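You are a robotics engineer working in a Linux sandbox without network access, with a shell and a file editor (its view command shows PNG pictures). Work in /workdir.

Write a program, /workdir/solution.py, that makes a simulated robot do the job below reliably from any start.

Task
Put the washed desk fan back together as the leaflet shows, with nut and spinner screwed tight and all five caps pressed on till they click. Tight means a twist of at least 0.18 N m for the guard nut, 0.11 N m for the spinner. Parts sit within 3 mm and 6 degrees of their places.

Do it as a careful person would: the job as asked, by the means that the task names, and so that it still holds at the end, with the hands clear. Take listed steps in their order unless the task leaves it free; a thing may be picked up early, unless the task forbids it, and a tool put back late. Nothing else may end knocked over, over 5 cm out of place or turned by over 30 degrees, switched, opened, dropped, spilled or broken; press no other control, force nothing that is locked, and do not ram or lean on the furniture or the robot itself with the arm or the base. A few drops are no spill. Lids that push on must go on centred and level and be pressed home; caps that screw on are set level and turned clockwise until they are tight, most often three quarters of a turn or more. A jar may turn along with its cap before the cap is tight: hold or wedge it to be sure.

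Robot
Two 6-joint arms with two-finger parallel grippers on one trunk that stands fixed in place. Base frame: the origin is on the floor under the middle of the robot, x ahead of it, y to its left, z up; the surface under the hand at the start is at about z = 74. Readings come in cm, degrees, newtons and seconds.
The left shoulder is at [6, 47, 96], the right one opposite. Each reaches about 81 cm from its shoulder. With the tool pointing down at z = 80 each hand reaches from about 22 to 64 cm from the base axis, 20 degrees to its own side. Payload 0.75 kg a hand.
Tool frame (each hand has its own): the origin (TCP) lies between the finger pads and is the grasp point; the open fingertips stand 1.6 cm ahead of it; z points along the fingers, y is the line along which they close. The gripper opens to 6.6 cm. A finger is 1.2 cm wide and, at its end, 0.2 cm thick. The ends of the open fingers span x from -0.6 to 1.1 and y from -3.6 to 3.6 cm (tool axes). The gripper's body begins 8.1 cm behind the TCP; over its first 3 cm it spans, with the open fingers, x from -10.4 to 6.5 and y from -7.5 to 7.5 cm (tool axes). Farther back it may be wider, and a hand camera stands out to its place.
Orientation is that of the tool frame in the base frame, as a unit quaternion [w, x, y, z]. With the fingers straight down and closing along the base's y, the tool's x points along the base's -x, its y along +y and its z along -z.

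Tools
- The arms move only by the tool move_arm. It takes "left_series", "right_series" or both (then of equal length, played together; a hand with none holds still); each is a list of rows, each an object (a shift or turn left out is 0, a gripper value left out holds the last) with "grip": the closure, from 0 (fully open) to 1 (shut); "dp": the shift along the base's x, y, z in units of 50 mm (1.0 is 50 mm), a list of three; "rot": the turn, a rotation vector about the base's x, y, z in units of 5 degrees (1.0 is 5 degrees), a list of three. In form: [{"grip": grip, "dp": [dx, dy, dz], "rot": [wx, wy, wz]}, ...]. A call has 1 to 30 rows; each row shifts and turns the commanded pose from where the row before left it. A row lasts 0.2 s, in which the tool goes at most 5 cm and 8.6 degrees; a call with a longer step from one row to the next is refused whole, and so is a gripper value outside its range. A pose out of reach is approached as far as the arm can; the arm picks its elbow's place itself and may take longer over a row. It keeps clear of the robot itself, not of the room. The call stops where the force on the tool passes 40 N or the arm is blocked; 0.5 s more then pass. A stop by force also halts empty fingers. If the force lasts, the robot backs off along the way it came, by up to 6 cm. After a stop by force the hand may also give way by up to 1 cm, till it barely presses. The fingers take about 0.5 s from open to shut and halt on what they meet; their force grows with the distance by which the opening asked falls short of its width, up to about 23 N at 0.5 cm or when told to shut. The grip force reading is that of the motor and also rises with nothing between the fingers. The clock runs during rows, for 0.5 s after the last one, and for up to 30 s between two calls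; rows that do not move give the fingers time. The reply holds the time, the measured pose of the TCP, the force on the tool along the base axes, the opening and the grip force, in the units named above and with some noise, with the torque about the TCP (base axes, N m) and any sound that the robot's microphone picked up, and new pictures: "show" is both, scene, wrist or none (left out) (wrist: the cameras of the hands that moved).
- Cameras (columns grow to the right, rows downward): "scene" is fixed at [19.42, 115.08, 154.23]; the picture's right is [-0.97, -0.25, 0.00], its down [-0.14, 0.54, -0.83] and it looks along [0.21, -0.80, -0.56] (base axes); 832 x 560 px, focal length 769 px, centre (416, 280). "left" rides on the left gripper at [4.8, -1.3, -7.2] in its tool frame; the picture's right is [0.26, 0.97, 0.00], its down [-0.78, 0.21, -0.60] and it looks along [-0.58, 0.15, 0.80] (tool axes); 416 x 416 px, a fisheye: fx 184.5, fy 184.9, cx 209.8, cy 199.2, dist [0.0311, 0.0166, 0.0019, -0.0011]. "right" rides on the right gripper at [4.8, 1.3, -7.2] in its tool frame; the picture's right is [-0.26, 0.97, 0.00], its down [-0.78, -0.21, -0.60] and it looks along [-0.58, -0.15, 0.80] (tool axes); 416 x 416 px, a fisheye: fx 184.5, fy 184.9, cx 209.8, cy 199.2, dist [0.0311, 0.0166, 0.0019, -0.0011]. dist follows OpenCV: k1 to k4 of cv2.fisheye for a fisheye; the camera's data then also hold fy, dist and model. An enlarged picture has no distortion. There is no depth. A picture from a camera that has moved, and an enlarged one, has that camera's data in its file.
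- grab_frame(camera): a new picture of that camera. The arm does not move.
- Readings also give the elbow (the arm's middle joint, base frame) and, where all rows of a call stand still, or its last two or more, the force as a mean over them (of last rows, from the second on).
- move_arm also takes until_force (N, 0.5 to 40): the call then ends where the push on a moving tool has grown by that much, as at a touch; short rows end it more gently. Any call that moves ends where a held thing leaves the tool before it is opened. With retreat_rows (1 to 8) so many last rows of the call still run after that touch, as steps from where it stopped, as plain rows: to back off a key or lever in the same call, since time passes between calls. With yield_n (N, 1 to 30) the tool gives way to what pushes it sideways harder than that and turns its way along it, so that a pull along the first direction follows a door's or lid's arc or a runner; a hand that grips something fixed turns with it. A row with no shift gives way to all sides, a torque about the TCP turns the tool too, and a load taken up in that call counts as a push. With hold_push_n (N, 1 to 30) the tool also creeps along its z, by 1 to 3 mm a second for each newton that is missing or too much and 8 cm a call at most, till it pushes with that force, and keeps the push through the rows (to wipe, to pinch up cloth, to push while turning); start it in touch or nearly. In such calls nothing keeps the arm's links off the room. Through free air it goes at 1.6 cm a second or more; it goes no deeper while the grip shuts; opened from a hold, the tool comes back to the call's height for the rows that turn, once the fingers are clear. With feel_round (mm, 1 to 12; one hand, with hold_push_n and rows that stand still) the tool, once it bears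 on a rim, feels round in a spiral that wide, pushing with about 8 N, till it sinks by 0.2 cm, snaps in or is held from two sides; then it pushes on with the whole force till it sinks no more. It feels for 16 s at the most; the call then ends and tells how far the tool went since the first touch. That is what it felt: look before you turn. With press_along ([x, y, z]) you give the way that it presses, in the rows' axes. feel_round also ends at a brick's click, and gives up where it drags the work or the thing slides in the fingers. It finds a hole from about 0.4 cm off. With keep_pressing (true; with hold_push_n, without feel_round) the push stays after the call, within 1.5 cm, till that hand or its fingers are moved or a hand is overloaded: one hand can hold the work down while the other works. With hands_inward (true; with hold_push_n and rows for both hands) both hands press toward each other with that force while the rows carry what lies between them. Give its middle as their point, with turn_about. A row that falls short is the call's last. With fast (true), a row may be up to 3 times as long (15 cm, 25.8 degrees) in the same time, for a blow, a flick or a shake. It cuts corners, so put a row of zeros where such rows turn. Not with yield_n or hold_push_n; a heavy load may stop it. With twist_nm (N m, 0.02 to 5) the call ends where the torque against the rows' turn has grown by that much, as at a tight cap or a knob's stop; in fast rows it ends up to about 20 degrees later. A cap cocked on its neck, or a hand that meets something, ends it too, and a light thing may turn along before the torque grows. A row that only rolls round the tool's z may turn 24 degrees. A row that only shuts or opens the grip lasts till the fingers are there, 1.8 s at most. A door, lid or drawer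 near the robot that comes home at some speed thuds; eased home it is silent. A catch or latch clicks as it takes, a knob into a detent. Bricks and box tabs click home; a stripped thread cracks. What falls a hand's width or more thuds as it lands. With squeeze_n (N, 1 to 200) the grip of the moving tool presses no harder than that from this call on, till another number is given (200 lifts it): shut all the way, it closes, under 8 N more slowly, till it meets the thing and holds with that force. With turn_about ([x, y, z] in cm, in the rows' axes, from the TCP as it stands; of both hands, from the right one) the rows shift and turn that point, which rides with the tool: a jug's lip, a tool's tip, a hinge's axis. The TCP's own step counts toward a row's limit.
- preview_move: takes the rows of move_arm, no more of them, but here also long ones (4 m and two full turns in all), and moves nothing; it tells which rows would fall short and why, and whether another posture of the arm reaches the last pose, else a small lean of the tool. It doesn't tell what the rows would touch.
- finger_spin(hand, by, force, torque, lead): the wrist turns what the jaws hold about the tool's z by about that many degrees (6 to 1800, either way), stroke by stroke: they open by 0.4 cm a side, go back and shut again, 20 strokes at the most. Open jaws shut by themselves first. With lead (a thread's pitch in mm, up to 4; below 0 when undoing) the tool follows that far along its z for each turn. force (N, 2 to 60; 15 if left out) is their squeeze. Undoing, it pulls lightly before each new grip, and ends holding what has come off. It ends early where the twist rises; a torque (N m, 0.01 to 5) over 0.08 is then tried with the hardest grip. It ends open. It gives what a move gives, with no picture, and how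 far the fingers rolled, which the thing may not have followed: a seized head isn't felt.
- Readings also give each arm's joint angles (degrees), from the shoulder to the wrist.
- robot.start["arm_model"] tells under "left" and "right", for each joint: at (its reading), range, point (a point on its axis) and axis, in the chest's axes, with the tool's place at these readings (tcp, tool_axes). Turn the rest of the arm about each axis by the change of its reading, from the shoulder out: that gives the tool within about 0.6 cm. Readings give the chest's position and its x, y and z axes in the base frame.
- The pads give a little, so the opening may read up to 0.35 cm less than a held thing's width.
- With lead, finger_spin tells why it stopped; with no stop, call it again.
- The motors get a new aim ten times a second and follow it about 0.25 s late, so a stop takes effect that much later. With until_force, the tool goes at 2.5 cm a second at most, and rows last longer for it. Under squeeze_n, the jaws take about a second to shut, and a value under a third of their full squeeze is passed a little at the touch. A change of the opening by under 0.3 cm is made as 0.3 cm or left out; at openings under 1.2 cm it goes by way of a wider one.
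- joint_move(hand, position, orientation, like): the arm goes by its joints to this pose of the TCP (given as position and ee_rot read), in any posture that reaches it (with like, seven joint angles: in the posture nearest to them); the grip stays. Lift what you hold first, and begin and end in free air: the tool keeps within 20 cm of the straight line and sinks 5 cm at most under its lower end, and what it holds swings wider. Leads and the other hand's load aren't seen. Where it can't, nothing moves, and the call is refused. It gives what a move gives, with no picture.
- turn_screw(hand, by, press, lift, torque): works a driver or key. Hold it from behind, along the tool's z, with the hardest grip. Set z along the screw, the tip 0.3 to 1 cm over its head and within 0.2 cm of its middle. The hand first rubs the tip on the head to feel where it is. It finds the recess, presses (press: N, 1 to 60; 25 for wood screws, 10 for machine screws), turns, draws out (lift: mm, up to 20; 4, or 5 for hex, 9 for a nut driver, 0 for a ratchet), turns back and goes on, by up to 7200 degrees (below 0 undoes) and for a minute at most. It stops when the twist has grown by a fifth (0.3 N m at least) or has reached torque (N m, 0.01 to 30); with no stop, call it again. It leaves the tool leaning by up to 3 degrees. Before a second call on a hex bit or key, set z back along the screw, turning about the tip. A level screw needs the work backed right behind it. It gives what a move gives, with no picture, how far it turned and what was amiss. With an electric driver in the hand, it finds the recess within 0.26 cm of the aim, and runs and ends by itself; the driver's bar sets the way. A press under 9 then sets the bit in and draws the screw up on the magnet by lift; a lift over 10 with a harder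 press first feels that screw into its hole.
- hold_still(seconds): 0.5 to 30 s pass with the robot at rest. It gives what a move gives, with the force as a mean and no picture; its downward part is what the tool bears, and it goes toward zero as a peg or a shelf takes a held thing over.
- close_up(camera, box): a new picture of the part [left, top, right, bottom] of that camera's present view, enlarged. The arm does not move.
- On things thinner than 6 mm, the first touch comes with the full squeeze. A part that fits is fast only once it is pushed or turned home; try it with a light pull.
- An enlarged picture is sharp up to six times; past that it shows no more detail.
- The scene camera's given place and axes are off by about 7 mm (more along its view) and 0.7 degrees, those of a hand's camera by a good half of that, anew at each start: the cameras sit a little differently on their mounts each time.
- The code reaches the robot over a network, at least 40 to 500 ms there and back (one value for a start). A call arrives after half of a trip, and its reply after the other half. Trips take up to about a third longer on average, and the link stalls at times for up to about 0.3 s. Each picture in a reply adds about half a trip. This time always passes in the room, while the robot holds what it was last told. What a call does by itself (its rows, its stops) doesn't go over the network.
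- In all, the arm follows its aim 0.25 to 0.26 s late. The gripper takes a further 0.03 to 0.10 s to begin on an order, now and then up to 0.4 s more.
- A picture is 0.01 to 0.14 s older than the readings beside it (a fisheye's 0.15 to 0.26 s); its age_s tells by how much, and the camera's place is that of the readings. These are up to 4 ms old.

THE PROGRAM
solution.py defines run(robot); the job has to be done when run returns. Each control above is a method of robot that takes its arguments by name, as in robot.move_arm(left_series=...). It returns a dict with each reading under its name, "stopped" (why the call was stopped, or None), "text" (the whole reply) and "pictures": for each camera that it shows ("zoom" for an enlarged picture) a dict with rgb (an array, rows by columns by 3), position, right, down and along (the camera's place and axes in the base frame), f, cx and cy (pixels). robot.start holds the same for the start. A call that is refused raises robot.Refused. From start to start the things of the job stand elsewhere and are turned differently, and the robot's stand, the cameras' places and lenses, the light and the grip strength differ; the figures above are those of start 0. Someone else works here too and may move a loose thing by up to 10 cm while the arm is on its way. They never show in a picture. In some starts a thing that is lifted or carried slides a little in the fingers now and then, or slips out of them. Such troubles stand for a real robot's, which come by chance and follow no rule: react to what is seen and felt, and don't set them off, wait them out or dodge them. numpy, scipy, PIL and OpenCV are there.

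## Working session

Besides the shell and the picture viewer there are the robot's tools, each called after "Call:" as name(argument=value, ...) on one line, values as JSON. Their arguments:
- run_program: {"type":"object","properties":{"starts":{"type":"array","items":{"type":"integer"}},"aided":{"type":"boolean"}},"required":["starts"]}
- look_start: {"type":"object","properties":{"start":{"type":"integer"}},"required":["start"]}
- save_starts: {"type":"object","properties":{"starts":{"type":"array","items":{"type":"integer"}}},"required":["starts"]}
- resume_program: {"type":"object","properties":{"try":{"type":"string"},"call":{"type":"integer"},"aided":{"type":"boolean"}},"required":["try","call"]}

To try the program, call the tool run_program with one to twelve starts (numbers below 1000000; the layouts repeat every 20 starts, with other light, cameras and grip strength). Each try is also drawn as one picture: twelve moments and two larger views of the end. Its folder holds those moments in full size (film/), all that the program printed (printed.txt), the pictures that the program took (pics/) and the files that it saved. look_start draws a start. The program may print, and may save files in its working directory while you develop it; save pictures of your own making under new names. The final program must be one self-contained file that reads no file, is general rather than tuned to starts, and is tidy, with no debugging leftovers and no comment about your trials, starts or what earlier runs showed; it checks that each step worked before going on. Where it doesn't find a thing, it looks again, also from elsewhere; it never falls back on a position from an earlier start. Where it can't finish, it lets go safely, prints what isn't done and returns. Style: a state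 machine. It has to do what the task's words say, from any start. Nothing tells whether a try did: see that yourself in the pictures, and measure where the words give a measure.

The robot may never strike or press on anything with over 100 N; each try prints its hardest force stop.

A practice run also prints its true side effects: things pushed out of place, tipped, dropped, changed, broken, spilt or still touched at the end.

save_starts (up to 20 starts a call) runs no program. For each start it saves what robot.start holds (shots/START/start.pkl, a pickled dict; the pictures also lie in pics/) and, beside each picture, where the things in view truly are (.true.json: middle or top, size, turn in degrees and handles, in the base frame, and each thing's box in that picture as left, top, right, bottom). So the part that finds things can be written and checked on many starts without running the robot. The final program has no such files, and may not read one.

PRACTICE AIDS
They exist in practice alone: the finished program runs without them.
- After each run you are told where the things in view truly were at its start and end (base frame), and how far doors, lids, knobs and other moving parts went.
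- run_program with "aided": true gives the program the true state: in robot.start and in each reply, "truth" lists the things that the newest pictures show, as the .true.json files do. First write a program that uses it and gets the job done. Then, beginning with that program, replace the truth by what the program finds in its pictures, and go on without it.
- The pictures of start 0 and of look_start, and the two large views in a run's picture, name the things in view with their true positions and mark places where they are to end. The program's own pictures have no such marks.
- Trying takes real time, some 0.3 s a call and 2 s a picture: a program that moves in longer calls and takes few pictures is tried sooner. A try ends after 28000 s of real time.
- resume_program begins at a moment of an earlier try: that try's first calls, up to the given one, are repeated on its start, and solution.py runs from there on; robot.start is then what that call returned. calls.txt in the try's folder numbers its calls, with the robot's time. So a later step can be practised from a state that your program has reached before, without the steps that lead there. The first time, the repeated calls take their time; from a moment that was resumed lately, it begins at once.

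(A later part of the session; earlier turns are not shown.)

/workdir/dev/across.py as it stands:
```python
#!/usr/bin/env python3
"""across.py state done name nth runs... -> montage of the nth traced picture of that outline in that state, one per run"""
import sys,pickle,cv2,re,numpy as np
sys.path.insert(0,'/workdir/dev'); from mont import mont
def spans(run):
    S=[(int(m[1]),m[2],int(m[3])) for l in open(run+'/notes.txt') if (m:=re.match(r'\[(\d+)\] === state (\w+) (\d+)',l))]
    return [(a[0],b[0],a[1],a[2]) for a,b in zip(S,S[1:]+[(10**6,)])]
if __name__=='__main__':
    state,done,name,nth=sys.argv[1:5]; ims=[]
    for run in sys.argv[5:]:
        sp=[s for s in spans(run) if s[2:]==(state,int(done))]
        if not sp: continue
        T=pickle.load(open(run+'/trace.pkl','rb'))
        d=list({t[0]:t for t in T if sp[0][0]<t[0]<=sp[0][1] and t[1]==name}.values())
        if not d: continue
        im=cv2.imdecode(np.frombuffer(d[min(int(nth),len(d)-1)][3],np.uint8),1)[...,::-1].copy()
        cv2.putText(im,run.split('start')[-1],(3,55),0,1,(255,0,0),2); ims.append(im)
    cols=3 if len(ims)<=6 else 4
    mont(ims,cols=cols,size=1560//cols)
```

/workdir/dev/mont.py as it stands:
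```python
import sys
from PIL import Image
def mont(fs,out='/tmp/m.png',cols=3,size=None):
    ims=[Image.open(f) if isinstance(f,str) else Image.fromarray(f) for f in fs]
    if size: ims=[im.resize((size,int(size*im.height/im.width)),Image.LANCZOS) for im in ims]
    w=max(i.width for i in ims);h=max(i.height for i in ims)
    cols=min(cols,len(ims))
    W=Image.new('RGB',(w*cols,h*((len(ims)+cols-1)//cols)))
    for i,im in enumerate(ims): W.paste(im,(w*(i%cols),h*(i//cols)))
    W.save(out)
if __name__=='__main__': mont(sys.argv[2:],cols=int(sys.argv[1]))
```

Call:
run_program(starts=[80,96,70,82,85,98,91,93,86,81,83,90], aided=true)

```text
start 80: the program ran to its end; ended at 2204 s after 1322 calls; force stops 0; side effects: none; picture: runs/026_start80/film.png
truly, at the start (base frame, cm): fan motor middle [48.1, 12.4, 82.0], turned -92.0 degrees; rear guard middle [57.5, 32.5, 76.9], turned -90.0 degrees; fan rotor middle [40.5, 38.3, 75.8], turned -90.0 degrees; front guard middle [55.7, -14.2, 76.7], turned -82.0 degrees; guard nut middle [42.5, 26.0, 75.1], turned -90.0 degrees; spinner middle [41.0, -9.6, 75.2], turned -82.0 degrees; centre cap middle [34.7, -11.5, 75.1], turned -82.0 degrees; locking cap middle [42.0, -17.5, 75.1], turned -82.0 degrees; locking cap middle [42.8, -23.5, 75.1], turned -82.0 degrees; locking cap middle [36.1, -18.3, 75.1], turned -82.0 degrees; locking cap middle [36.9, -24.3, 75.1], turned -82.0 degrees; guard tray middle [48.5, -17.2, 74.7], turned -82.0 degrees; rotor tray middle [50.0, 35.0, 74.7], turned -90.0 degrees
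truly, at the end (base frame, cm): fan motor middle [35.0, 6.2, 82.0], turned -140.0 degrees; rear guard middle [35.0, 6.2, 86.5], turned -141.0 degrees; fan rotor middle [34.5, 5.8, 87.5], turned -140.0 degrees; front guard middle [35.0, 6.2, 89.9], turned -51.0 degrees; guard nut middle [35.0, 6.2, 85.0], turned -165.0 degrees; centre cap middle [34.7, -11.4, 75.1], turned -83.0 degrees; locking cap middle [34.0, -3.6, 88.8], turned -64.0 degrees; locking cap middle [31.1, -13.0, 75.1], turned 90.0 degrees; locking cap middle [36.0, 15.9, 88.8], turned 19.0 degrees; locking cap middle [44.8, 5.2, 88.8], turned 55.0 degrees; polish tin middle [40.0, -65.0, 75.6], turned -90.0 degrees; rotor tray middle [50.0, 35.0, 74.7], turned -90.0 degrees; steel wool box middle [49.0, -64.0, 76.0], turned -93.0 degrees; soap box middle [58.0, -64.0, 75.7], turned -86.0 degrees; guard tray middle [48.5, -17.2, 74.7], turned -82.0 degrees; orange cloth middle [71.3, -47.0, 76.6], its own corners [[78.7, -50.7, 74.3], [70.4, -42.3, 74.3], [61.6, -41.5, 74.3], [71.2, -59.4, 74.3]], 28% lying open
truly, parts that move: brown carton left bottom flap turns from 90 (shut) to 0 (open) degrees: 0 at the start, 0 to 0 on the way, 0 at the end
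Trouble: the left arm stopped in row 5 (left hand): the held thing left the tool; the commanded pose is now the measured one.
Trouble: the rotor is not where it was.
Trouble: the right arm stopped in row 13 (right hand): the held thing left the tool; the commanded pose is now the measured one.
Trouble: the locking cap does not go on.
Trouble: the locking cap does not go on.
Trouble: the locking cap has slipped in the fingers.
Trouble: the locking cap does not go on.
Trouble: the locking cap does not go on.
Trouble: the locking cap does not go on.
Trouble: the locking cap does not go on.
Not done: locking cap, centre cap
wall 3190 cpu 210

start 96: the program ran to its end; ended at 1944 s after 1030 calls; force stops 0; side effects: none; picture: runs/026_start96/film.png
truly, at the start (base frame, cm): fan motor middle [52.5, 10.8, 82.0], turned -104.0 degrees; rear guard middle [62.5, 34.4, 76.9], turned -91.0 degrees; fan rotor middle [45.6, 40.5, 75.8], turned -91.0 degrees; front guard middle [59.6, -15.7, 76.7], turned -89.0 degrees; guard nut middle [47.4, 28.1, 75.1], turned -91.0 degrees; spinner middle [45.5, -9.5, 75.2], turned -89.0 degrees; centre cap middle [39.0, -10.6, 75.1], turned -89.0 degrees; locking cap middle [45.6, -17.5, 75.1], turned -89.0 degrees; locking cap middle [45.8, -23.5, 75.1], turned -89.0 degrees; locking cap middle [39.6, -17.6, 75.1], turned -89.0 degrees; locking cap middle [39.8, -23.6, 75.1], turned -89.0 degrees; guard tray middle [52.2, -17.9, 74.7], turned -89.0 degrees; rotor tray middle [55.1, 37.0, 74.7], turned -91.0 degrees
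truly, at the end (base frame, cm): fan motor middle [41.0, 6.3, 82.0], turned 113.0 degrees; rear guard middle [41.0, 6.3, 86.5], turned 114.0 degrees; fan rotor middle [40.6, 6.8, 87.5], turned 121.0 degrees; front guard middle [41.0, 6.2, 89.9], turned -66.0 degrees; guard nut middle [41.0, 6.3, 85.0], turned 102.0 degrees; spinner middle [41.0, 6.3, 89.7], turned 164.0 degrees; centre cap middle [41.0, 6.2, 92.0], turned -170.0 degrees; locking cap middle [50.1, 2.8, 88.8], turned 9.0 degrees; locking cap middle [37.5, -2.9, 88.8], turned -52.0 degrees; locking cap middle [31.8, 9.8, 88.8], turned 12.0 degrees; locking cap middle [44.5, 15.4, 88.8], turned 19.0 degrees; polish tin middle [45.0, -65.0, 75.6], turned -90.0 degrees; rotor tray middle [55.1, 37.0, 74.7], turned -91.0 degrees; steel wool box middle [54.0, -64.0, 76.0], turned -93.0 degrees; soap box middle [63.0, -64.0, 75.7], turned -86.0 degrees; guard tray middle [52.2, -17.9, 74.7], turned -89.0 degrees
truly, parts that move: brown carton left bottom flap turns from 90 (shut) to 0 (open) degrees: 0 at the start, 0 to 0 on the way, 0 at the end
Trouble: the locking cap is not where it was.
The fan is together.
wall 2628 cpu 165

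start 70: the program ran to its end; ended at 1626 s after 940 calls; force stops 0; side effects: none; picture: runs/026_start70/film.png
truly, at the start (base frame, cm): fan motor middle [43.7, 7.0, 82.0], turned -95.0 degrees; rear guard middle [51.9, 29.4, 76.9], turned -87.0 degrees; fan rotor middle [34.7, 34.5, 75.8], turned -87.0 degrees; front guard middle [51.5, -21.1, 76.7], turned -93.0 degrees; guard nut middle [37.2, 22.3, 75.1], turned -87.0 degrees; spinner middle [37.8, -14.0, 75.2], turned -93.0 degrees; centre cap middle [31.3, -14.7, 75.1], turned -93.0 degrees; locking cap middle [37.4, -22.0, 75.1], turned -93.0 degrees; locking cap middle [37.1, -28.0, 75.1], turned -93.0 degrees; locking cap middle [31.4, -21.7, 75.1], turned -93.0 degrees; locking cap middle [31.2, -27.7, 75.1], turned -93.0 degrees; guard tray middle [43.9, -22.8, 74.7], turned -93.0 degrees; rotor tray middle [44.3, 31.6, 74.7], turned -87.0 degrees
truly, at the end (base frame, cm): fan motor middle [31.4, 1.0, 82.0], turned 164.0 degrees; rear guard middle [31.3, 1.0, 86.5], turned 164.0 degrees; fan rotor middle [30.8, 1.3, 87.5], turned 149.0 degrees; front guard middle [31.3, 0.9, 89.9], turned -16.0 degrees; guard nut middle [31.4, 1.0, 85.0], turned 155.0 degrees; spinner middle [31.4, 1.0, 89.7], turned -132.0 degrees; centre cap middle [31.3, 0.9, 92.0], turned -157.0 degrees; locking cap middle [39.9, 5.7, 88.8], turned 17.0 degrees; locking cap middle [22.8, -3.8, 88.8], turned -55.0 degrees; locking cap middle [26.6, 9.5, 88.8], turned 51.0 degrees; locking cap middle [36.1, -7.6, 88.8], turned -47.0 degrees; rotor tray middle [44.3, 31.6, 74.7], turned -87.0 degrees; steel wool box middle [44.0, -69.0, 76.0], turned -93.0 degrees; polish tin middle [35.0, -70.0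, 75.6], turned -90.0 degrees; guard tray middle [43.9, -22.8, 74.7], turned -93.0 degrees; soap box middle [53.0, -69.0, 75.7], turned -86.0 degrees
Trouble: the left arm stopped in row 11 (left hand): the held thing left the tool; the commanded pose is now the measured one.
The fan is together.
wall 2382 cpu 164

start 82: the program ran to its end; ended at 480 s after 195 calls; force stops 0; side effects: none; picture: runs/026_start82/film.png
truly, at the start (base frame, cm): fan motor middle [54.9, -3.3, 82.0], turned -86.0 degrees; rear guard middle [59.4, 18.9, 76.9], turned -91.0 degrees; fan rotor middle [42.5, 25.0, 75.8], turned -91.0 degrees; front guard middle [62.4, -29.8, 76.7], turned -88.0 degrees; guard nut middle [44.3, 12.6, 75.1], turned -91.0 degrees; spinner middle [48.1, -23.8, 75.2], turned -88.0 degrees; centre cap middle [41.7, -25.1, 75.1], turned -88.0 degrees; locking cap middle [48.5, -31.8, 75.1], turned -88.0 degrees; locking cap middle [48.7, -37.8, 75.1], turned -88.0 degrees; locking cap middle [42.5, -32.1, 75.1], turned -88.0 degrees; locking cap middle [42.7, -38.1, 75.1], turned -88.0 degrees; guard tray middle [55.0, -32.1, 74.7], turned -88.0 degrees; rotor tray middle [51.9, 21.5, 74.7], turned -91.0 degrees
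truly, at the end (base frame, cm): fan motor middle [44.3, -8.3, 82.0], turned -46.0 degrees; rear guard middle [59.4, 18.9, 76.9], turned -91.0 degrees; fan rotor middle [42.5, 25.0, 75.8], turned -91.0 degrees; front guard middle [62.4, -29.8, 76.7], turned -88.0 degrees; guard nut middle [44.3, 12.6, 75.1], turned -91.0 degrees; spinner middle [48.1, -23.8, 75.2], turned -88.0 degrees; centre cap middle [41.7, -25.1, 75.1], turned -88.0 degrees; locking cap middle [48.5, -31.8, 75.1], turned -88.0 degrees; locking cap middle [48.7, -37.8, 75.1], turned -88.0 degrees; locking cap middle [42.5, -32.1, 75.1], turned -88.0 degrees; locking cap middle [42.7, -38.1, 75.1], turned -88.0 degrees; guard tray middle [55.0, -32.1, 74.7], turned -88.0 degrees; rotor tray middle [51.9, 21.5, 74.7], turned -91.0 degrees; polish tin middle [45.0, -80.0, 75.6], turned -90.0 degrees; steel wool box middle [54.0, -79.0, 76.0], turned -93.0 degrees
Trouble: the rear guard is out of the left hand's reach.
Trouble: the rear guard is out of the left hand's reach.
Trouble: the rear guard is out of the left hand's reach.
Trouble: the rear guard is out of the left hand's reach.
Trouble: the rear guard is out of the left hand's reach.
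Trouble: the rear guard is out of the left hand's reach.
Trouble: the rear guard is out of the left hand's reach.
Not done: rear guard, guard nut, rotor, spinner, front guard, locking cap, locking cap, locking cap, locking cap, centre cap
wall 844 cpu 153

start 85: the program ran to its end; ended at 2075 s after 1134 calls; force stops 0; side effects: none; picture: runs/026_start85/film.png
truly, at the start (base frame, cm): fan motor middle [47.7, 0.9, 82.0], turned -96.0 degrees; rear guard middle [57.9, 23.1, 76.9], turned -90.0 degrees; fan rotor middle [41.0, 29.1, 75.8], turned -90.0 degrees; front guard middle [56.1, -25.2, 76.7], turned -89.0 degrees; guard nut middle [42.9, 16.8, 75.1], turned -90.0 degrees; spinner middle [42.1, -18.8, 75.2], turned -89.0 degrees; centre cap middle [35.6, -19.9, 75.1], turned -89.0 degrees; locking cap middle [42.2, -26.8, 75.1], turned -89.0 degrees; locking cap middle [42.2, -32.8, 75.1], turned -89.0 degrees; locking cap middle [36.2, -26.9, 75.1], turned -89.0 degrees; locking cap middle [36.2, -32.9, 75.1], turned -89.0 degrees; rotor tray middle [50.5, 25.7, 74.7], turned -90.0 degrees; guard tray middle [48.7, -27.2, 74.7], turned -89.0 degrees
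truly, at the end (base frame, cm): fan motor middle [34.2, -2.4, 82.0], turned 160.0 degrees; rear guard middle [34.3, -2.3, 86.5], turned 160.0 degrees; fan rotor middle [33.8, -2.9, 87.5], turned -126.0 degrees; front guard middle [37.5, -6.9, 89.2], turned -33.0 degrees; guard nut middle [34.2, -2.4, 85.0], turned 143.0 degrees; spinner middle [34.2, -2.4, 89.7], turned -89.0 degrees; centre cap middle [35.6, -19.9, 75.1], turned -89.0 degrees; locking cap middle [42.2, -26.8, 75.1], turned -89.0 degrees; locking cap middle [42.2, -32.8, 75.1], turned -89.0 degrees; locking cap middle [36.2, -26.9, 75.1], turned -89.0 degrees; locking cap middle [36.2, -32.9, 75.1], turned -89.0 degrees; guard tray middle [48.7, -27.2, 74.7], turned -89.0 degrees; rotor tray middle [50.5, 25.7, 74.7], turned -90.0 degrees; polish tin middle [40.0, -75.0, 75.6], turned -90.0 degrees; steel wool box middle [49.0, -74.0, 76.0], turned -93.0 degrees; soap box middle [58.0, -74.0, 75.7], turned -86.0 degrees
Trouble: the left arm stopped in row 11 (left hand): the held thing left the tool; the commanded pose is now the measured one.
Trouble: the right arm stopped in row 13 (right hand): the held thing left the tool; the commanded pose is now the measured one.
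Trouble: the front guard is not to be found.
Trouble: the front guard is not to be found.
Trouble: the front guard is not to be found.
Trouble: the front guard is not to be found.
Trouble: the front guard is not to be found.
Trouble: the front guard is not to be found.
Not done: front guard, locking cap, locking cap, locking cap, locking cap, centre cap
wall 2681 cpu 275

start 98: the program ran to its end; ended at 1723 s after 986 calls; force stops 0; side effects: none; picture: runs/026_start98/film.png
truly, at the start (base frame, cm): fan motor middle [48.1, 6.0, 82.0], turned -78.0 degrees; rear guard middle [58.1, 28.9, 76.9], turned -90.0 degrees; fan rotor middle [41.1, 34.8, 75.8], turned -90.0 degrees; front guard middle [55.6, -17.0, 76.7], turned -85.0 degrees; guard nut middle [43.1, 22.5, 75.1], turned -90.0 degrees; spinner middle [41.0, -11.8, 75.2], turned -85.0 degrees; centre cap middle [34.7, -13.4, 75.1], turned -85.0 degrees; locking cap middle [41.8, -19.8, 75.1], turned -85.0 degrees; locking cap middle [42.3, -25.8, 75.1], turned -85.0 degrees; locking cap middle [35.8, -20.3, 75.1], turned -85.0 degrees; locking cap middle [36.3, -26.3, 75.1], turned -85.0 degrees; guard tray middle [48.3, -19.7, 74.7], turned -85.0 degrees; rotor tray middle [50.6, 31.4, 74.7], turned -90.0 degrees
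truly, at the end (base frame, cm): fan motor middle [36.6, 3.1, 82.0], turned 135.0 degrees; rear guard middle [36.6, 3.0, 86.5], turned 135.0 degrees; fan rotor middle [35.9, 3.2, 87.5], turned 175.0 degrees; front guard middle [36.6, 3.1, 89.9], turned -45.0 degrees; guard nut middle [36.6, 3.1, 85.0], turned 113.0 degrees; spinner middle [36.6, 3.1, 89.7], turned -128.0 degrees; centre cap middle [36.6, 3.1, 92.0], turned -165.0 degrees; locking cap middle [36.6, -6.8, 88.8], turned -68.0 degrees; locking cap middle [46.4, 3.1, 88.8], turned 25.0 degrees; locking cap middle [26.8, 3.0, 88.8], turned -45.0 degrees; locking cap middle [36.5, 12.8, 88.8], turned 38.0 degrees; rotor tray middle [50.6, 31.4, 74.7], turned -90.0 degrees; polish tin middle [40.0, -70.0, 75.6], turned -90.0 degrees; steel wool box middle [49.0, -69.0, 76.0], turned -93.0 degrees; soap box middle [58.0, -69.0, 75.7], turned -86.0 degrees; guard tray middle [48.3, -19.7, 74.7], turned -85.0 degrees
The fan is together.
wall 2436 cpu 160

start 91: the program ran to its end; ended at 456 s after 192 calls; force stops 0; side effects: none; picture: runs/026_start91/film.png
truly, at the start (base frame, cm): fan motor middle [54.8, 0.1, 82.0], turned -90.0 degrees; rear guard middle [59.6, 24.9, 76.9], turned -91.0 degrees; fan rotor middle [42.7, 31.0, 75.8], turned -91.0 degrees; front guard middle [62.3, -25.9, 76.7], turned -93.0 degrees; guard nut middle [44.5, 18.6, 75.1], turned -91.0 degrees; spinner middle [48.7, -18.7, 75.2], turned -93.0 degrees; centre cap middle [42.2, -19.3, 75.1], turned -93.0 degrees; locking cap middle [48.2, -26.6, 75.1], turned -93.0 degrees; locking cap middle [47.9, -32.6, 75.1], turned -93.0 degrees; locking cap middle [42.3, -26.3, 75.1], turned -93.0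 degrees; locking cap middle [41.9, -32.3, 75.1], turned -93.0 degrees; guard tray middle [54.7, -27.5, 74.7], turned -93.0 degrees; rotor tray middle [52.1, 27.5, 74.7], turned -91.0 degrees
truly, at the end (base frame, cm): fan motor middle [54.8, -4.2, 82.0], turned -53.0 degrees; rear guard middle [59.6, 24.9, 76.9], turned -91.0 degrees; fan rotor middle [42.7, 31.0, 75.8], turned -91.0 degrees; front guard middle [62.3, -25.9, 76.7], turned -93.0 degrees; guard nut middle [44.5, 18.6, 75.1], turned -91.0 degrees; spinner middle [48.7, -18.7, 75.2], turned -93.0 degrees; centre cap middle [42.2, -19.3, 75.1], turned -93.0 degrees; locking cap middle [48.2, -26.6, 75.1], turned -93.0 degrees; locking cap middle [47.9, -32.6, 75.1], turned -93.0 degrees; locking cap middle [42.3, -26.3, 75.1], turned -93.0 degrees; locking cap middle [41.9, -32.3, 75.1], turned -93.0 degrees; rotor tray middle [52.1, 27.5, 74.7], turned -91.0 degrees; guard tray middle [54.7, -27.5, 74.7], turned -93.0 degrees; polish tin middle [45.0, -75.0, 75.6], turned -90.0 degrees
Trouble: the rear guard is out of the left hand's reach.
Trouble: the rear guard is out of the left hand's reach.
Trouble: the rear guard is out of the left hand's reach.
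Trouble: the rear guard is out of the left hand's reach.
Trouble: the rear guard is out of the left hand's reach.
Trouble: the rear guard is out of the left hand's reach.
Trouble: the rear guard is out of the left hand's reach.
Not done: rear guard, guard nut, rotor, spinner, front guard, locking cap, locking cap, locking cap, locking cap, centre cap
wall 842 cpu 150

start 93: the program ran to its end; ended at 757 s after 328 calls; force stops 0; side effects: none; picture: runs/026_start93/film.png
truly, at the start (base frame, cm): fan motor middle [54.0, 0.2, 82.0], turned -72.0 degrees; rear guard middle [61.2, 23.3, 76.9], turned -93.0 degrees; fan rotor middle [44.5, 29.9, 75.8], turned -93.0 degrees; front guard middle [62.3, -22.9, 76.7], turned -90.0 degrees; guard nut middle [45.9, 17.5, 75.1], turned -93.0 degrees; spinner middle [48.2, -16.5, 75.2], turned -90.0 degrees; centre cap middle [41.7, -17.6, 75.1], turned -90.0 degrees; locking cap middle [48.3, -24.5, 75.1], turned -90.0 degrees; locking cap middle [48.3, -30.5, 75.1], turned -90.0 degrees; locking cap middle [42.3, -24.6, 75.1], turned -90.0 degrees; locking cap middle [42.3, -30.6, 75.1], turned -90.0 degrees; guard tray middle [54.8, -25.0, 74.7], turned -90.0 degrees; rotor tray middle [53.9, 26.1, 74.7], turned -93.0 degrees
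truly, at the end (base frame, cm): fan motor middle [54.0, 0.2, 82.0], turned -72.0 degrees; rear guard middle [61.2, 23.3, 76.9], turned -93.0 degrees; fan rotor middle [44.5, 29.9, 75.8], turned -93.0 degrees; front guard middle [62.3, -22.9, 76.7], turned -90.0 degrees; guard nut middle [45.9, 17.5, 75.1], turned -93.0 degrees; spinner middle [48.2, -16.5, 75.2], turned -90.0 degrees; centre cap middle [41.7, -17.6, 75.1], turned -90.0 degrees; locking cap middle [48.3, -24.5, 75.1], turned -90.0 degrees; locking cap middle [48.3, -30.5, 75.1], turned -90.0 degrees; locking cap middle [42.3, -24.6, 75.1], turned -90.0 degrees; locking cap middle [42.3, -30.6, 75.1], turned -90.0 degrees; rotor tray middle [53.9, 26.1, 74.7], turned -93.0 degrees; guard tray middle [54.8, -25.0, 74.7], turned -90.0 degrees; polish tin middle [45.0, -75.0, 75.6], turned -90.0 degrees
Trouble: the left camera does not make out the fingers.
Trouble: the left camera does not make out the fingers.
Trouble: the left camera does not make out the fingers.
Trouble: the left camera does not make out the fingers.
Trouble: the left camera does not make out the fingers.
Trouble: the left camera does not make out the fingers.
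Trouble: the left camera does not make out the fingers.
Not done: rear guard, guard nut, rotor, spinner, front guard, locking cap, locking cap, locking cap, locking cap, centre cap
wall 1146 cpu 273

start 86: the program ran to its end; ended at 1618 s after 877 calls; force stops 0; side effects: none; picture: runs/026_start86/film.png
truly, at the start (base frame, cm): fan motor middle [44.9, -3.5, 82.0], turned -89.0 degrees; rear guard middle [49.5, 18.7, 76.9], turned -89.0 degrees; fan rotor middle [32.4, 24.2, 75.8], turned -89.0 degrees; front guard middle [49.4, -26.9, 76.7], turned -89.0 degrees; guard nut middle [34.6, 11.9, 75.1], turned -89.0 degrees; spinner middle [35.3, -20.6, 75.2], turned -89.0 degrees; centre cap middle [28.8, -21.6, 75.1], turned -89.0 degrees; locking cap middle [35.4, -28.6, 75.1], turned -89.0 degrees; locking cap middle [35.5, -34.6, 75.1], turned -89.0 degrees; locking cap middle [29.4, -28.6, 75.1], turned -89.0 degrees; locking cap middle [29.5, -34.6, 75.1], turned -89.0 degrees; rotor tray middle [42.0, 21.0, 74.7], turned -89.0 degrees; guard tray middle [41.9, -29.0, 74.7], turned -89.0 degrees
truly, at the end (base frame, cm): fan motor middle [34.7, -5.7, 82.0], turned -150.0 degrees; rear guard middle [34.7, -5.7, 86.5], turned -59.0 degrees; fan rotor middle [34.1, -5.4, 87.5], turned 150.0 degrees; front guard middle [34.7, -5.7, 89.9], turned -59.0 degrees; guard nut middle [34.7, -5.7, 85.0], turned -96.0 degrees; spinner middle [34.7, -5.7, 89.7], turned -83.0 degrees; centre cap middle [34.8, -5.7, 92.1], turned -52.0 degrees; locking cap middle [44.2, -8.2, 88.8], turned -151.0 degrees; locking cap middle [25.2, -3.3, 88.8], turned -105.0 degrees; locking cap middle [37.1, 3.8, 88.8], turned 25.0 degrees; locking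 cap middle [32.3, -15.2, 88.8], turned 8.0 degrees; guard tray middle [41.9, -29.0, 74.7], turned -89.0 degrees; rotor tray middle [42.0, 21.0, 74.7], turned -89.0 degrees; orange cloth middle [66.3, -62.0, 76.6], its own corners [[73.7, -65.7, 74.3], [65.4, -57.2, 74.3], [56.6, -56.5, 74.3], [66.2, -74.4, 74.3]], 28% lying open; steel wool box middle [44.0, -79.0, 76.0], turned -93.0 degrees; polish tin middle [35.0, -80.0, 75.6], turned -90.0 degrees
The fan is together.
wall 2311 cpu 155

start 81: the program ran to its end; ended at 1822 s after 1041 calls; force stops 0; side effects: none; picture: runs/026_start81/film.png
truly, at the start (base frame, cm): fan motor middle [48.7, 4.8, 82.0], turned -97.0 degrees; rear guard middle [55.2, 28.8, 76.9], turned -89.0 degrees; fan rotor middle [38.1, 34.2, 75.8], turned -89.0 degrees; front guard middle [57.3, -19.8, 76.7], turned -92.0 degrees; guard nut middle [40.3, 21.9, 75.1], turned -89.0 degrees; spinner middle [43.6, -12.7, 75.2], turned -92.0 degrees; centre cap middle [37.1, -13.5, 75.1], turned -92.0 degrees; locking cap middle [43.3, -20.7, 75.1], turned -92.0 degrees; locking cap middle [43.0, -26.7, 75.1], turned -92.0 degrees; locking cap middle [37.3, -20.5, 75.1], turned -92.0 degrees; locking cap middle [37.0, -26.5, 75.1], turned -92.0 degrees; guard tray middle [49.7, -21.5, 74.7], turned -92.0 degrees; rotor tray middle [47.6, 31.1, 74.7], turned -89.0 degrees
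truly, at the end (base frame, cm): fan motor middle [35.8, 1.8, 82.0], turned 178.0 degrees; rear guard middle [35.9, 1.7, 86.5], turned 178.0 degrees; fan rotor middle [35.2, 1.9, 87.5], turned 170.0 degrees; front guard middle [35.9, 1.7, 89.9], turned -92.0 degrees; guard nut middle [35.8, 1.8, 85.0], turned 175.0 degrees; spinner middle [35.8, 1.8, 89.7], turned -119.0 degrees; centre cap middle [35.9, 1.7, 92.0], turned -126.0 degrees; locking cap middle [28.7, -5.0, 88.8], turned -66.0 degrees; locking cap middle [42.6, -5.4, 88.8], turned -42.0 degrees; locking cap middle [29.2, 8.9, 88.8], turned -5.0 degrees; locking cap middle [43.0, 8.4, 88.8], turned 17.0 degrees; rotor tray middle [47.6, 31.1, 74.7], turned -89.0 degrees; polish tin middle [40.0, -70.0, 75.6], turned -90.0 degrees; steel wool box middle [49.0, -69.0, 76.0], turned -93.0 degrees; guard tray middle [49.7, -21.5, 74.7], turned -92.0 degrees; orange cloth middle [71.3, -52.0, 76.6], its own corners [[78.7, -55.7, 74.3], [70.4, -47.3, 74.3], [61.6, -46.5, 74.3], [71.2, -64.4, 74.3]], 28% lying open
The fan is together.
wall 2551 cpu 153

start 83: the program ran to its end; ended at 1571 s after 936 calls; force stops 0; side effects: none; picture: runs/026_start83/film.png
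truly, at the start (base frame, cm): fan motor middle [48.4, 4.6, 82.0], turned -85.0 degrees; rear guard middle [55.9, 29.3, 76.9], turned -97.0 degrees; fan rotor middle [39.8, 37.2, 75.8], turned -97.0 degrees; front guard middle [56.7, -20.5, 76.7], turned -92.0 degrees; guard nut middle [40.2, 24.7, 75.1], turned -97.0 degrees; spinner middle [42.9, -13.6, 75.2], turned -92.0 degrees; centre cap middle [36.4, -14.4, 75.1], turned -92.0 degrees; locking cap middle [42.7, -21.6, 75.1], turned -92.0 degrees; locking cap middle [42.5, -27.6, 75.1], turned -92.0 degrees; locking cap middle [36.7, -21.4, 75.1], turned -92.0 degrees; locking cap middle [36.5, -27.4, 75.1], turned -92.0 degrees; guard tray middle [49.1, -22.3, 74.7], turned -92.0 degrees; rotor tray middle [48.8, 32.7, 74.7], turned -97.0 degrees
truly, at the end (base frame, cm): fan motor middle [35.0, -1.0, 82.0], turned 169.0 degrees; rear guard middle [35.0, -0.9, 86.5], turned 169.0 degrees; fan rotor middle [34.6, -0.6, 87.5], turned 137.0 degrees; front guard middle [35.0, -0.9, 89.9], turned -101.0 degrees; guard nut middle [35.0, -1.0, 85.0], turned 126.0 degrees; spinner middle [35.0, -1.0, 89.7], turned -143.0 degrees; centre cap middle [35.0, -0.9, 92.0], turned -171.0 degrees; locking cap middle [26.9, -6.5, 88.8], turned -64.0 degrees; locking cap middle [43.1, 4.6, 88.8], turned 25.0 degrees; locking cap middle [29.4, 7.2, 88.8], turned -124.0 degrees; rotor tray middle [48.8, 32.7, 74.7], turned -97.0 degrees; polish tin middle [40.0, -70.0, 75.6], turned -90.0 degrees; steel wool box middle [49.0, -69.0, 76.0], turned -93.0 degrees; guard tray middle [49.1, -22.3, 74.7], turned -92.0 degrees; soap box middle [58.0, -69.0, 75.7], turned -86.0 degrees; orange cloth middle [71.3, -52.0, 76.6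], its own corners [[78.7, -55.7, 74.3], [70.4, -47.3, 74.3], [61.6, -46.5, 74.3], [71.2, -64.4, 74.3]], 28% lying open
The fan is together.
wall 2304 cpu 151

start 90: the program ran to its end; ended at 1565 s after 908 calls; force stops 0; side effects: none; picture: runs/026_start90/film.png
truly, at the start (base frame, cm): fan motor middle [43.7, 7.0, 82.0], turned -95.0 degrees; rear guard middle [51.9, 29.4, 76.9], turned -87.0 degrees; fan rotor middle [34.7, 34.5, 75.8], turned -87.0 degrees; front guard middle [51.5, -21.1, 76.7], turned -93.0 degrees; guard nut middle [37.2, 22.3, 75.1], turned -87.0 degrees; spinner middle [37.8, -14.0, 75.2], turned -93.0 degrees; centre cap middle [31.3, -14.7, 75.1], turned -93.0 degrees; locking cap middle [37.4, -22.0, 75.1], turned -93.0 degrees; locking cap middle [37.2, -28.0, 75.1], turned -93.0 degrees; locking cap middle [31.4, -21.7, 75.1], turned -93.0 degrees; locking cap middle [31.2, -27.7, 75.1], turned -93.0 degrees; rotor tray middle [44.3, 31.6, 74.7], turned -87.0 degrees; guard tray middle [43.9, -22.8, 74.7], turned -93.0 degrees
truly, at the end (base frame, cm): fan motor middle [30.5, 3.1, 82.0], turned 168.0 degrees; rear guard middle [30.4, 3.1, 86.5], turned 168.0 degrees; fan rotor middle [30.0, 2.8, 87.5], turned -149.0 degrees; front guard middle [30.4, 3.0, 89.9], turned -102.0 degrees; guard nut middle [30.5, 3.1, 85.0], turned 161.0 degrees; spinner middle [30.5, 3.1, 89.7], turned -78.0 degrees; centre cap middle [30.4, 3.0, 92.0], turned -36.0 degrees; locking cap middle [22.2, -2.2, 88.8], turned -62.0 degrees; locking cap middle [35.7, -5.2, 88.8], turned -25.0 degrees; locking cap middle [25.1, 11.3, 88.8], turned 54.0 degrees; locking cap middle [38.7, 8.3, 88.8], turned 20.0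 degrees; rotor tray middle [44.3, 31.6, 74.7], turned -87.0 degrees; steel wool box middle [44.0, -69.0, 76.0], turned -93.0 degrees; polish tin middle [35.0, -70.0, 75.6], turned -90.0 degrees; guard tray middle [43.9, -22.8, 74.7], turned -93.0 degrees; soap box middle [53.0, -69.0, 75.7], turned -86.0 degrees
Trouble: the left arm fell short.
The fan is together.
wall 2304 cpu 158
```

```bash
cd /workdir/dev && wc -l p*.py logw.py mk.py lib.py && cat mk.py lib.py ed.py logw.py
```

```text
  107 p1_geom.py
  329 p2_vision.py
  226 p3_arm.py
  295 p4_parts.py
  163 p5_eye.py
  239 p6_hand.py
  457 p7_job.py
   13 pr.py
   50 logw.py
    8 mk.py
   37 lib.py
 1924 total
#!/usr/bin/env python3
"""mk.py [state.pkl [state name]] -> dev build"""
import os,sys,glob,base64,zlib,py_compile
parts=sorted(glob.glob('/workdir/dev/p[1-9]_*.py'))
src=[open(f).read() for f in parts]
blob=base64.b64encode(zlib.compress(open(sys.argv[1],'rb').read())).decode() if len(sys.argv)>1 else ''
s=''.join(src[:4])+open('/workdir/dev/logw.py').read()+f'BLOB={blob!r}\nFORCE={sys.argv[2] if len(sys.argv)>2 else None!r}\nSTOP={os.environ.get("STOP")}\nPATCH={os.environ.get("PATCH","")!r}\n'+''.join(src[4:])+(open(os.environ['EXP']).read() if 'EXP' in os.environ else '')
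open('/workdir/solution.py','w').write(s); py_compile.compile('/workdir/solution.py',doraise=True); print('built',len(s))
import sys,pickle,glob,os,time
for f in sorted(glob.glob('/workdir/dev/p[1-9]_*.py')): exec(compile(open(f).read(),f,'exec'))
sys.path.insert(0,'/workdir/dev')
from mont import mont
np.set_printoptions(suppress=True,linewidth=200,precision=2)
def draw(view,items=(),scale=2,text=None):
    im=cv2.resize(view.rgb.clip(0,255).astype(np.uint8),None,fx=scale,fy=scale,interpolation=cv2.INTER_CUBIC)
    cs,_=cv2.findContours(cv2.resize(view.hidden,None,fx=scale,fy=scale),cv2.RETR_LIST,cv2.CHAIN_APPROX_NONE); cv2.drawContours(im,cs,-1,(255,255,0),1)
    for shape,pose in items:
        s=EdgeScan(view,shape(pose.inv().p).edges(),pose,3); 
        if not len(s.pixels): continue
        o,q=s.nearest(1.)
        for u,a,b in zip(s.pixels,o,q):
            cv2.circle(im,tuple(int(x) for x in np.rint(((u+.5)*scale-.5)*8)),8 if scale>1 else 5,(0,255,0) if abs(a)<1 and b>.2 else (255,0,255),-1,cv2.LINE_AA,3)
    if text: cv2.putText(im,text,(3,16),0,.5,(0,0,0),3); cv2.putText(im,text,(3,16),0,.5,(255,255,255),1)
    return im
PT={'fan motor':MOTOR,'rear guard':REAR_GUARD,'front guard':FRONT_GUARD,'guard nut':NUT,'spinner':SPINNER,'centre cap':CENTRE_CAP,'locking cap':LOCKING_CAP,'fan rotor':ROTOR}
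def tpose(t):
    p=np.array([t['centre'][0],t['centre'][1],74. if t['name']=='fan motor' else 74.36])
    return Pose(turn_z(t['yaw']),p)
class Dummy: pass
def note(*a):pass
def trace(*a):pass
def truth(*a):pass
def load(run):
    L=pickle.load(open(run+'/log.pkl','rb')); r=Dummy(); r.start=L[0][2]; link=Link(r)
    for n,k,x in L:
        for p in x.get('pictures',{}).values():
            if isinstance(p['rgb'],bytes): p['rgb']=cv2.imdecode(np.frombuffer(p['rgb'],np.uint8),1)
    arms={s:Arm(link,s) for s in('left','right')}; eyes={s:Eye(a) for s,a in arms.items()}
    return L,link,arms,eyes
def state(run,call,name):
    class U(pickle.Unpickler):
        def persistent_load(s,k): return None if k=='ROBOT' else eval(k)
        def find_class(s,m,n): return globals()[n] if n in globals() and not m.startswith(('numpy','collections','functools','builtins')) else super().find_class(m,n)
    return U(open(f'{run}/state_{call}_{name}.pkl','rb')).load()[0]
from across import spans
def sub(f,a,b):
    f='/workdir/dev/'+f; s=open(f).read(); assert s.count(a)==1,(f,a,s.count(a)); open(f,'w').write(s.replace(a,b))
def between(f,a,b,new):
    f='/workdir/dev/'+f; s=open(f).read(); i=s.index(a); j=s.index(b,i) if b else len(s); open(f,'w').write(s[:i]+new+s[j:])

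import pickle,time,traceback,io,base64,zlib
np.set_printoptions(suppress=True,linewidth=200,precision=2)
LOG=[];TRACE=[];BASE=[0];T0=time.time()
class Spy:
    def __init__(s,r): s.r=r; s.start=r.start; s.Refused=r.Refused; LOG.append(('start',{},r.start))
    def __getattr__(s,n):
        def f(**k):
            r=getattr(s.r,n)(**k); LOG.append((n,k,r))
            snd=[l for l in r.get('text','').split('\n') if any(w in l for w in('sound','heard','click','thud','crack'))]
            if r.get('stopped') or snd: note('   !',n,r.get('stopped'),snd)
            for t in r.get('truth',[]): TRUTH[t['name']]=t
            return r
        return f
TRUTH={}
def truth(*names):
    names=[{'rotor':'fan rotor'}.get(n.name,n.name) if isinstance(n,Part) else n for n in names]
    for t in next((r['truth'] for n,k,r in LOG[::-1] if r.get('truth')),[]):
        if t['name'] in names and (t['name']!='locking cap' or t['centre'][2]>76 or t['tilt']>3): note('   truth',t['name'],t['centre'],t['yaw'],t['tilt'],t['foot_top_z'])
NOTES=open('notes.txt','w')
def note(*a): print(f'[{BASE[0]+len(LOG)-1}]',*[round(float(x),2) if isinstance(x,(float,np.floating)) else x for x in a],file=NOTES,flush=True)
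def trace(eye,views,outline,guess,fit):
    name=getattr(outline,'func',outline).__name__.replace('_outline','')
    v=views[-1];im=cv2.resize(v.rgb.clip(0,255).astype(np.uint8),None,fx=1.5,fy=1.5,interpolation=cv2.INTER_CUBIC)
    cv2.drawContours(im,cv2.findContours(cv2.resize(v.hidden,None,fx=1.5,fy=1.5),cv2.RETR_LIST,cv2.CHAIN_APPROX_NONE)[0],-1,(255,255,0),1)
    s=EdgeScan(v,fit.edges,fit.pose,3)
    if len(s.pixels):
        for u,a,b in zip(s.pixels,*s.nearest(1.)): cv2.circle(im,tuple(int(x) for x in np.rint(((u+.5)*1.5-.5)*8)),7,(0,255,0) if abs(a)<1 and b>.2 else (255,0,255),-1,cv2.LINE_AA,3)
    text=f'{BASE[0]+len(LOG)-1} {name} {fit.share:.2f}'
    cv2.putText(im,text,(3,20),0,.7,(0,0,0),4); cv2.putText(im,text,(3,20),0,.7,(255,255,255),1)
    TRACE.append((BASE[0]+len(LOG)-1,name,eye.arm.side,cv2.imencode('.jpg',im[...,::-1])[1].tobytes(),fit.pose.R,fit.pose.p,fit.share,fit.place.R,fit.place.p,eye.arm.mount.R,eye.arm.mount.p))
    note('     fit',name,fit.share,fit.count,fit.place.p,'d',fit.place.p-guess.p,'tilt',fit.place.tilt,'yaw',fit.place.yaw)
def save():
    for n,k,r in LOG[1:]:
        for p in r.get('pictures',{}).values(): p['rgb']=cv2.imencode('.jpg',np.ascontiguousarray(p['rgb']),[cv2.IMWRITE_JPEG_QUALITY,97,cv2.IMWRITE_JPEG_SAMPLING_FACTOR,cv2.IMWRITE_JPEG_SAMPLING_FACTOR_444])[1].tobytes()
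    pickle.dump(LOG,open('log.pkl','wb')); pickle.dump(TRACE,open('trace.pkl','wb')); print('wall',round(time.time()-T0),'cpu',round(time.process_time()))
class Packer(pickle.Pickler):
    def persistent_id(s,o):
        if isinstance(o,Spy): return 'ROBOT'
        if isinstance(o,Step): return 'HAND_OVER' if o is HAND_OVER else f'STEPS[{STEPS.index(o)}]'
        if isinstance(o,Part) or (callable(o) and globals().get(getattr(o,'__name__',''),None) is o): return next(k for k,v in globals().items() if v is o)
def snapshot(job,state):
    for h in job.hands: h.eye.lens.rgb=np.zeros((416,1),np.uint8)
    r=job.link.readings; job.link.readings={k:v for k,v in r.items() if k not in('pictures','truth')}
    with open(f'state_{BASE[0]+len(LOG)-1}_{state}.pkl','wb') as f: Packer(f).dump((job,state,BASE[0]+len(LOG)-1))
    job.link.readings=r; note('=== state',state,job.done,'t',r['time_s'])
def restore(blob,robot):
    class U(pickle.Unpickler):
        def persistent_load(s,k): return robot if k=='ROBOT' else eval(k)
    job,state,BASE[0]=U(io.BytesIO(zlib.decompress(base64.b64decode(blob)))).load(); job.link.readings.update(robot.start); exec(PATCH); return job,FORCE or state
```

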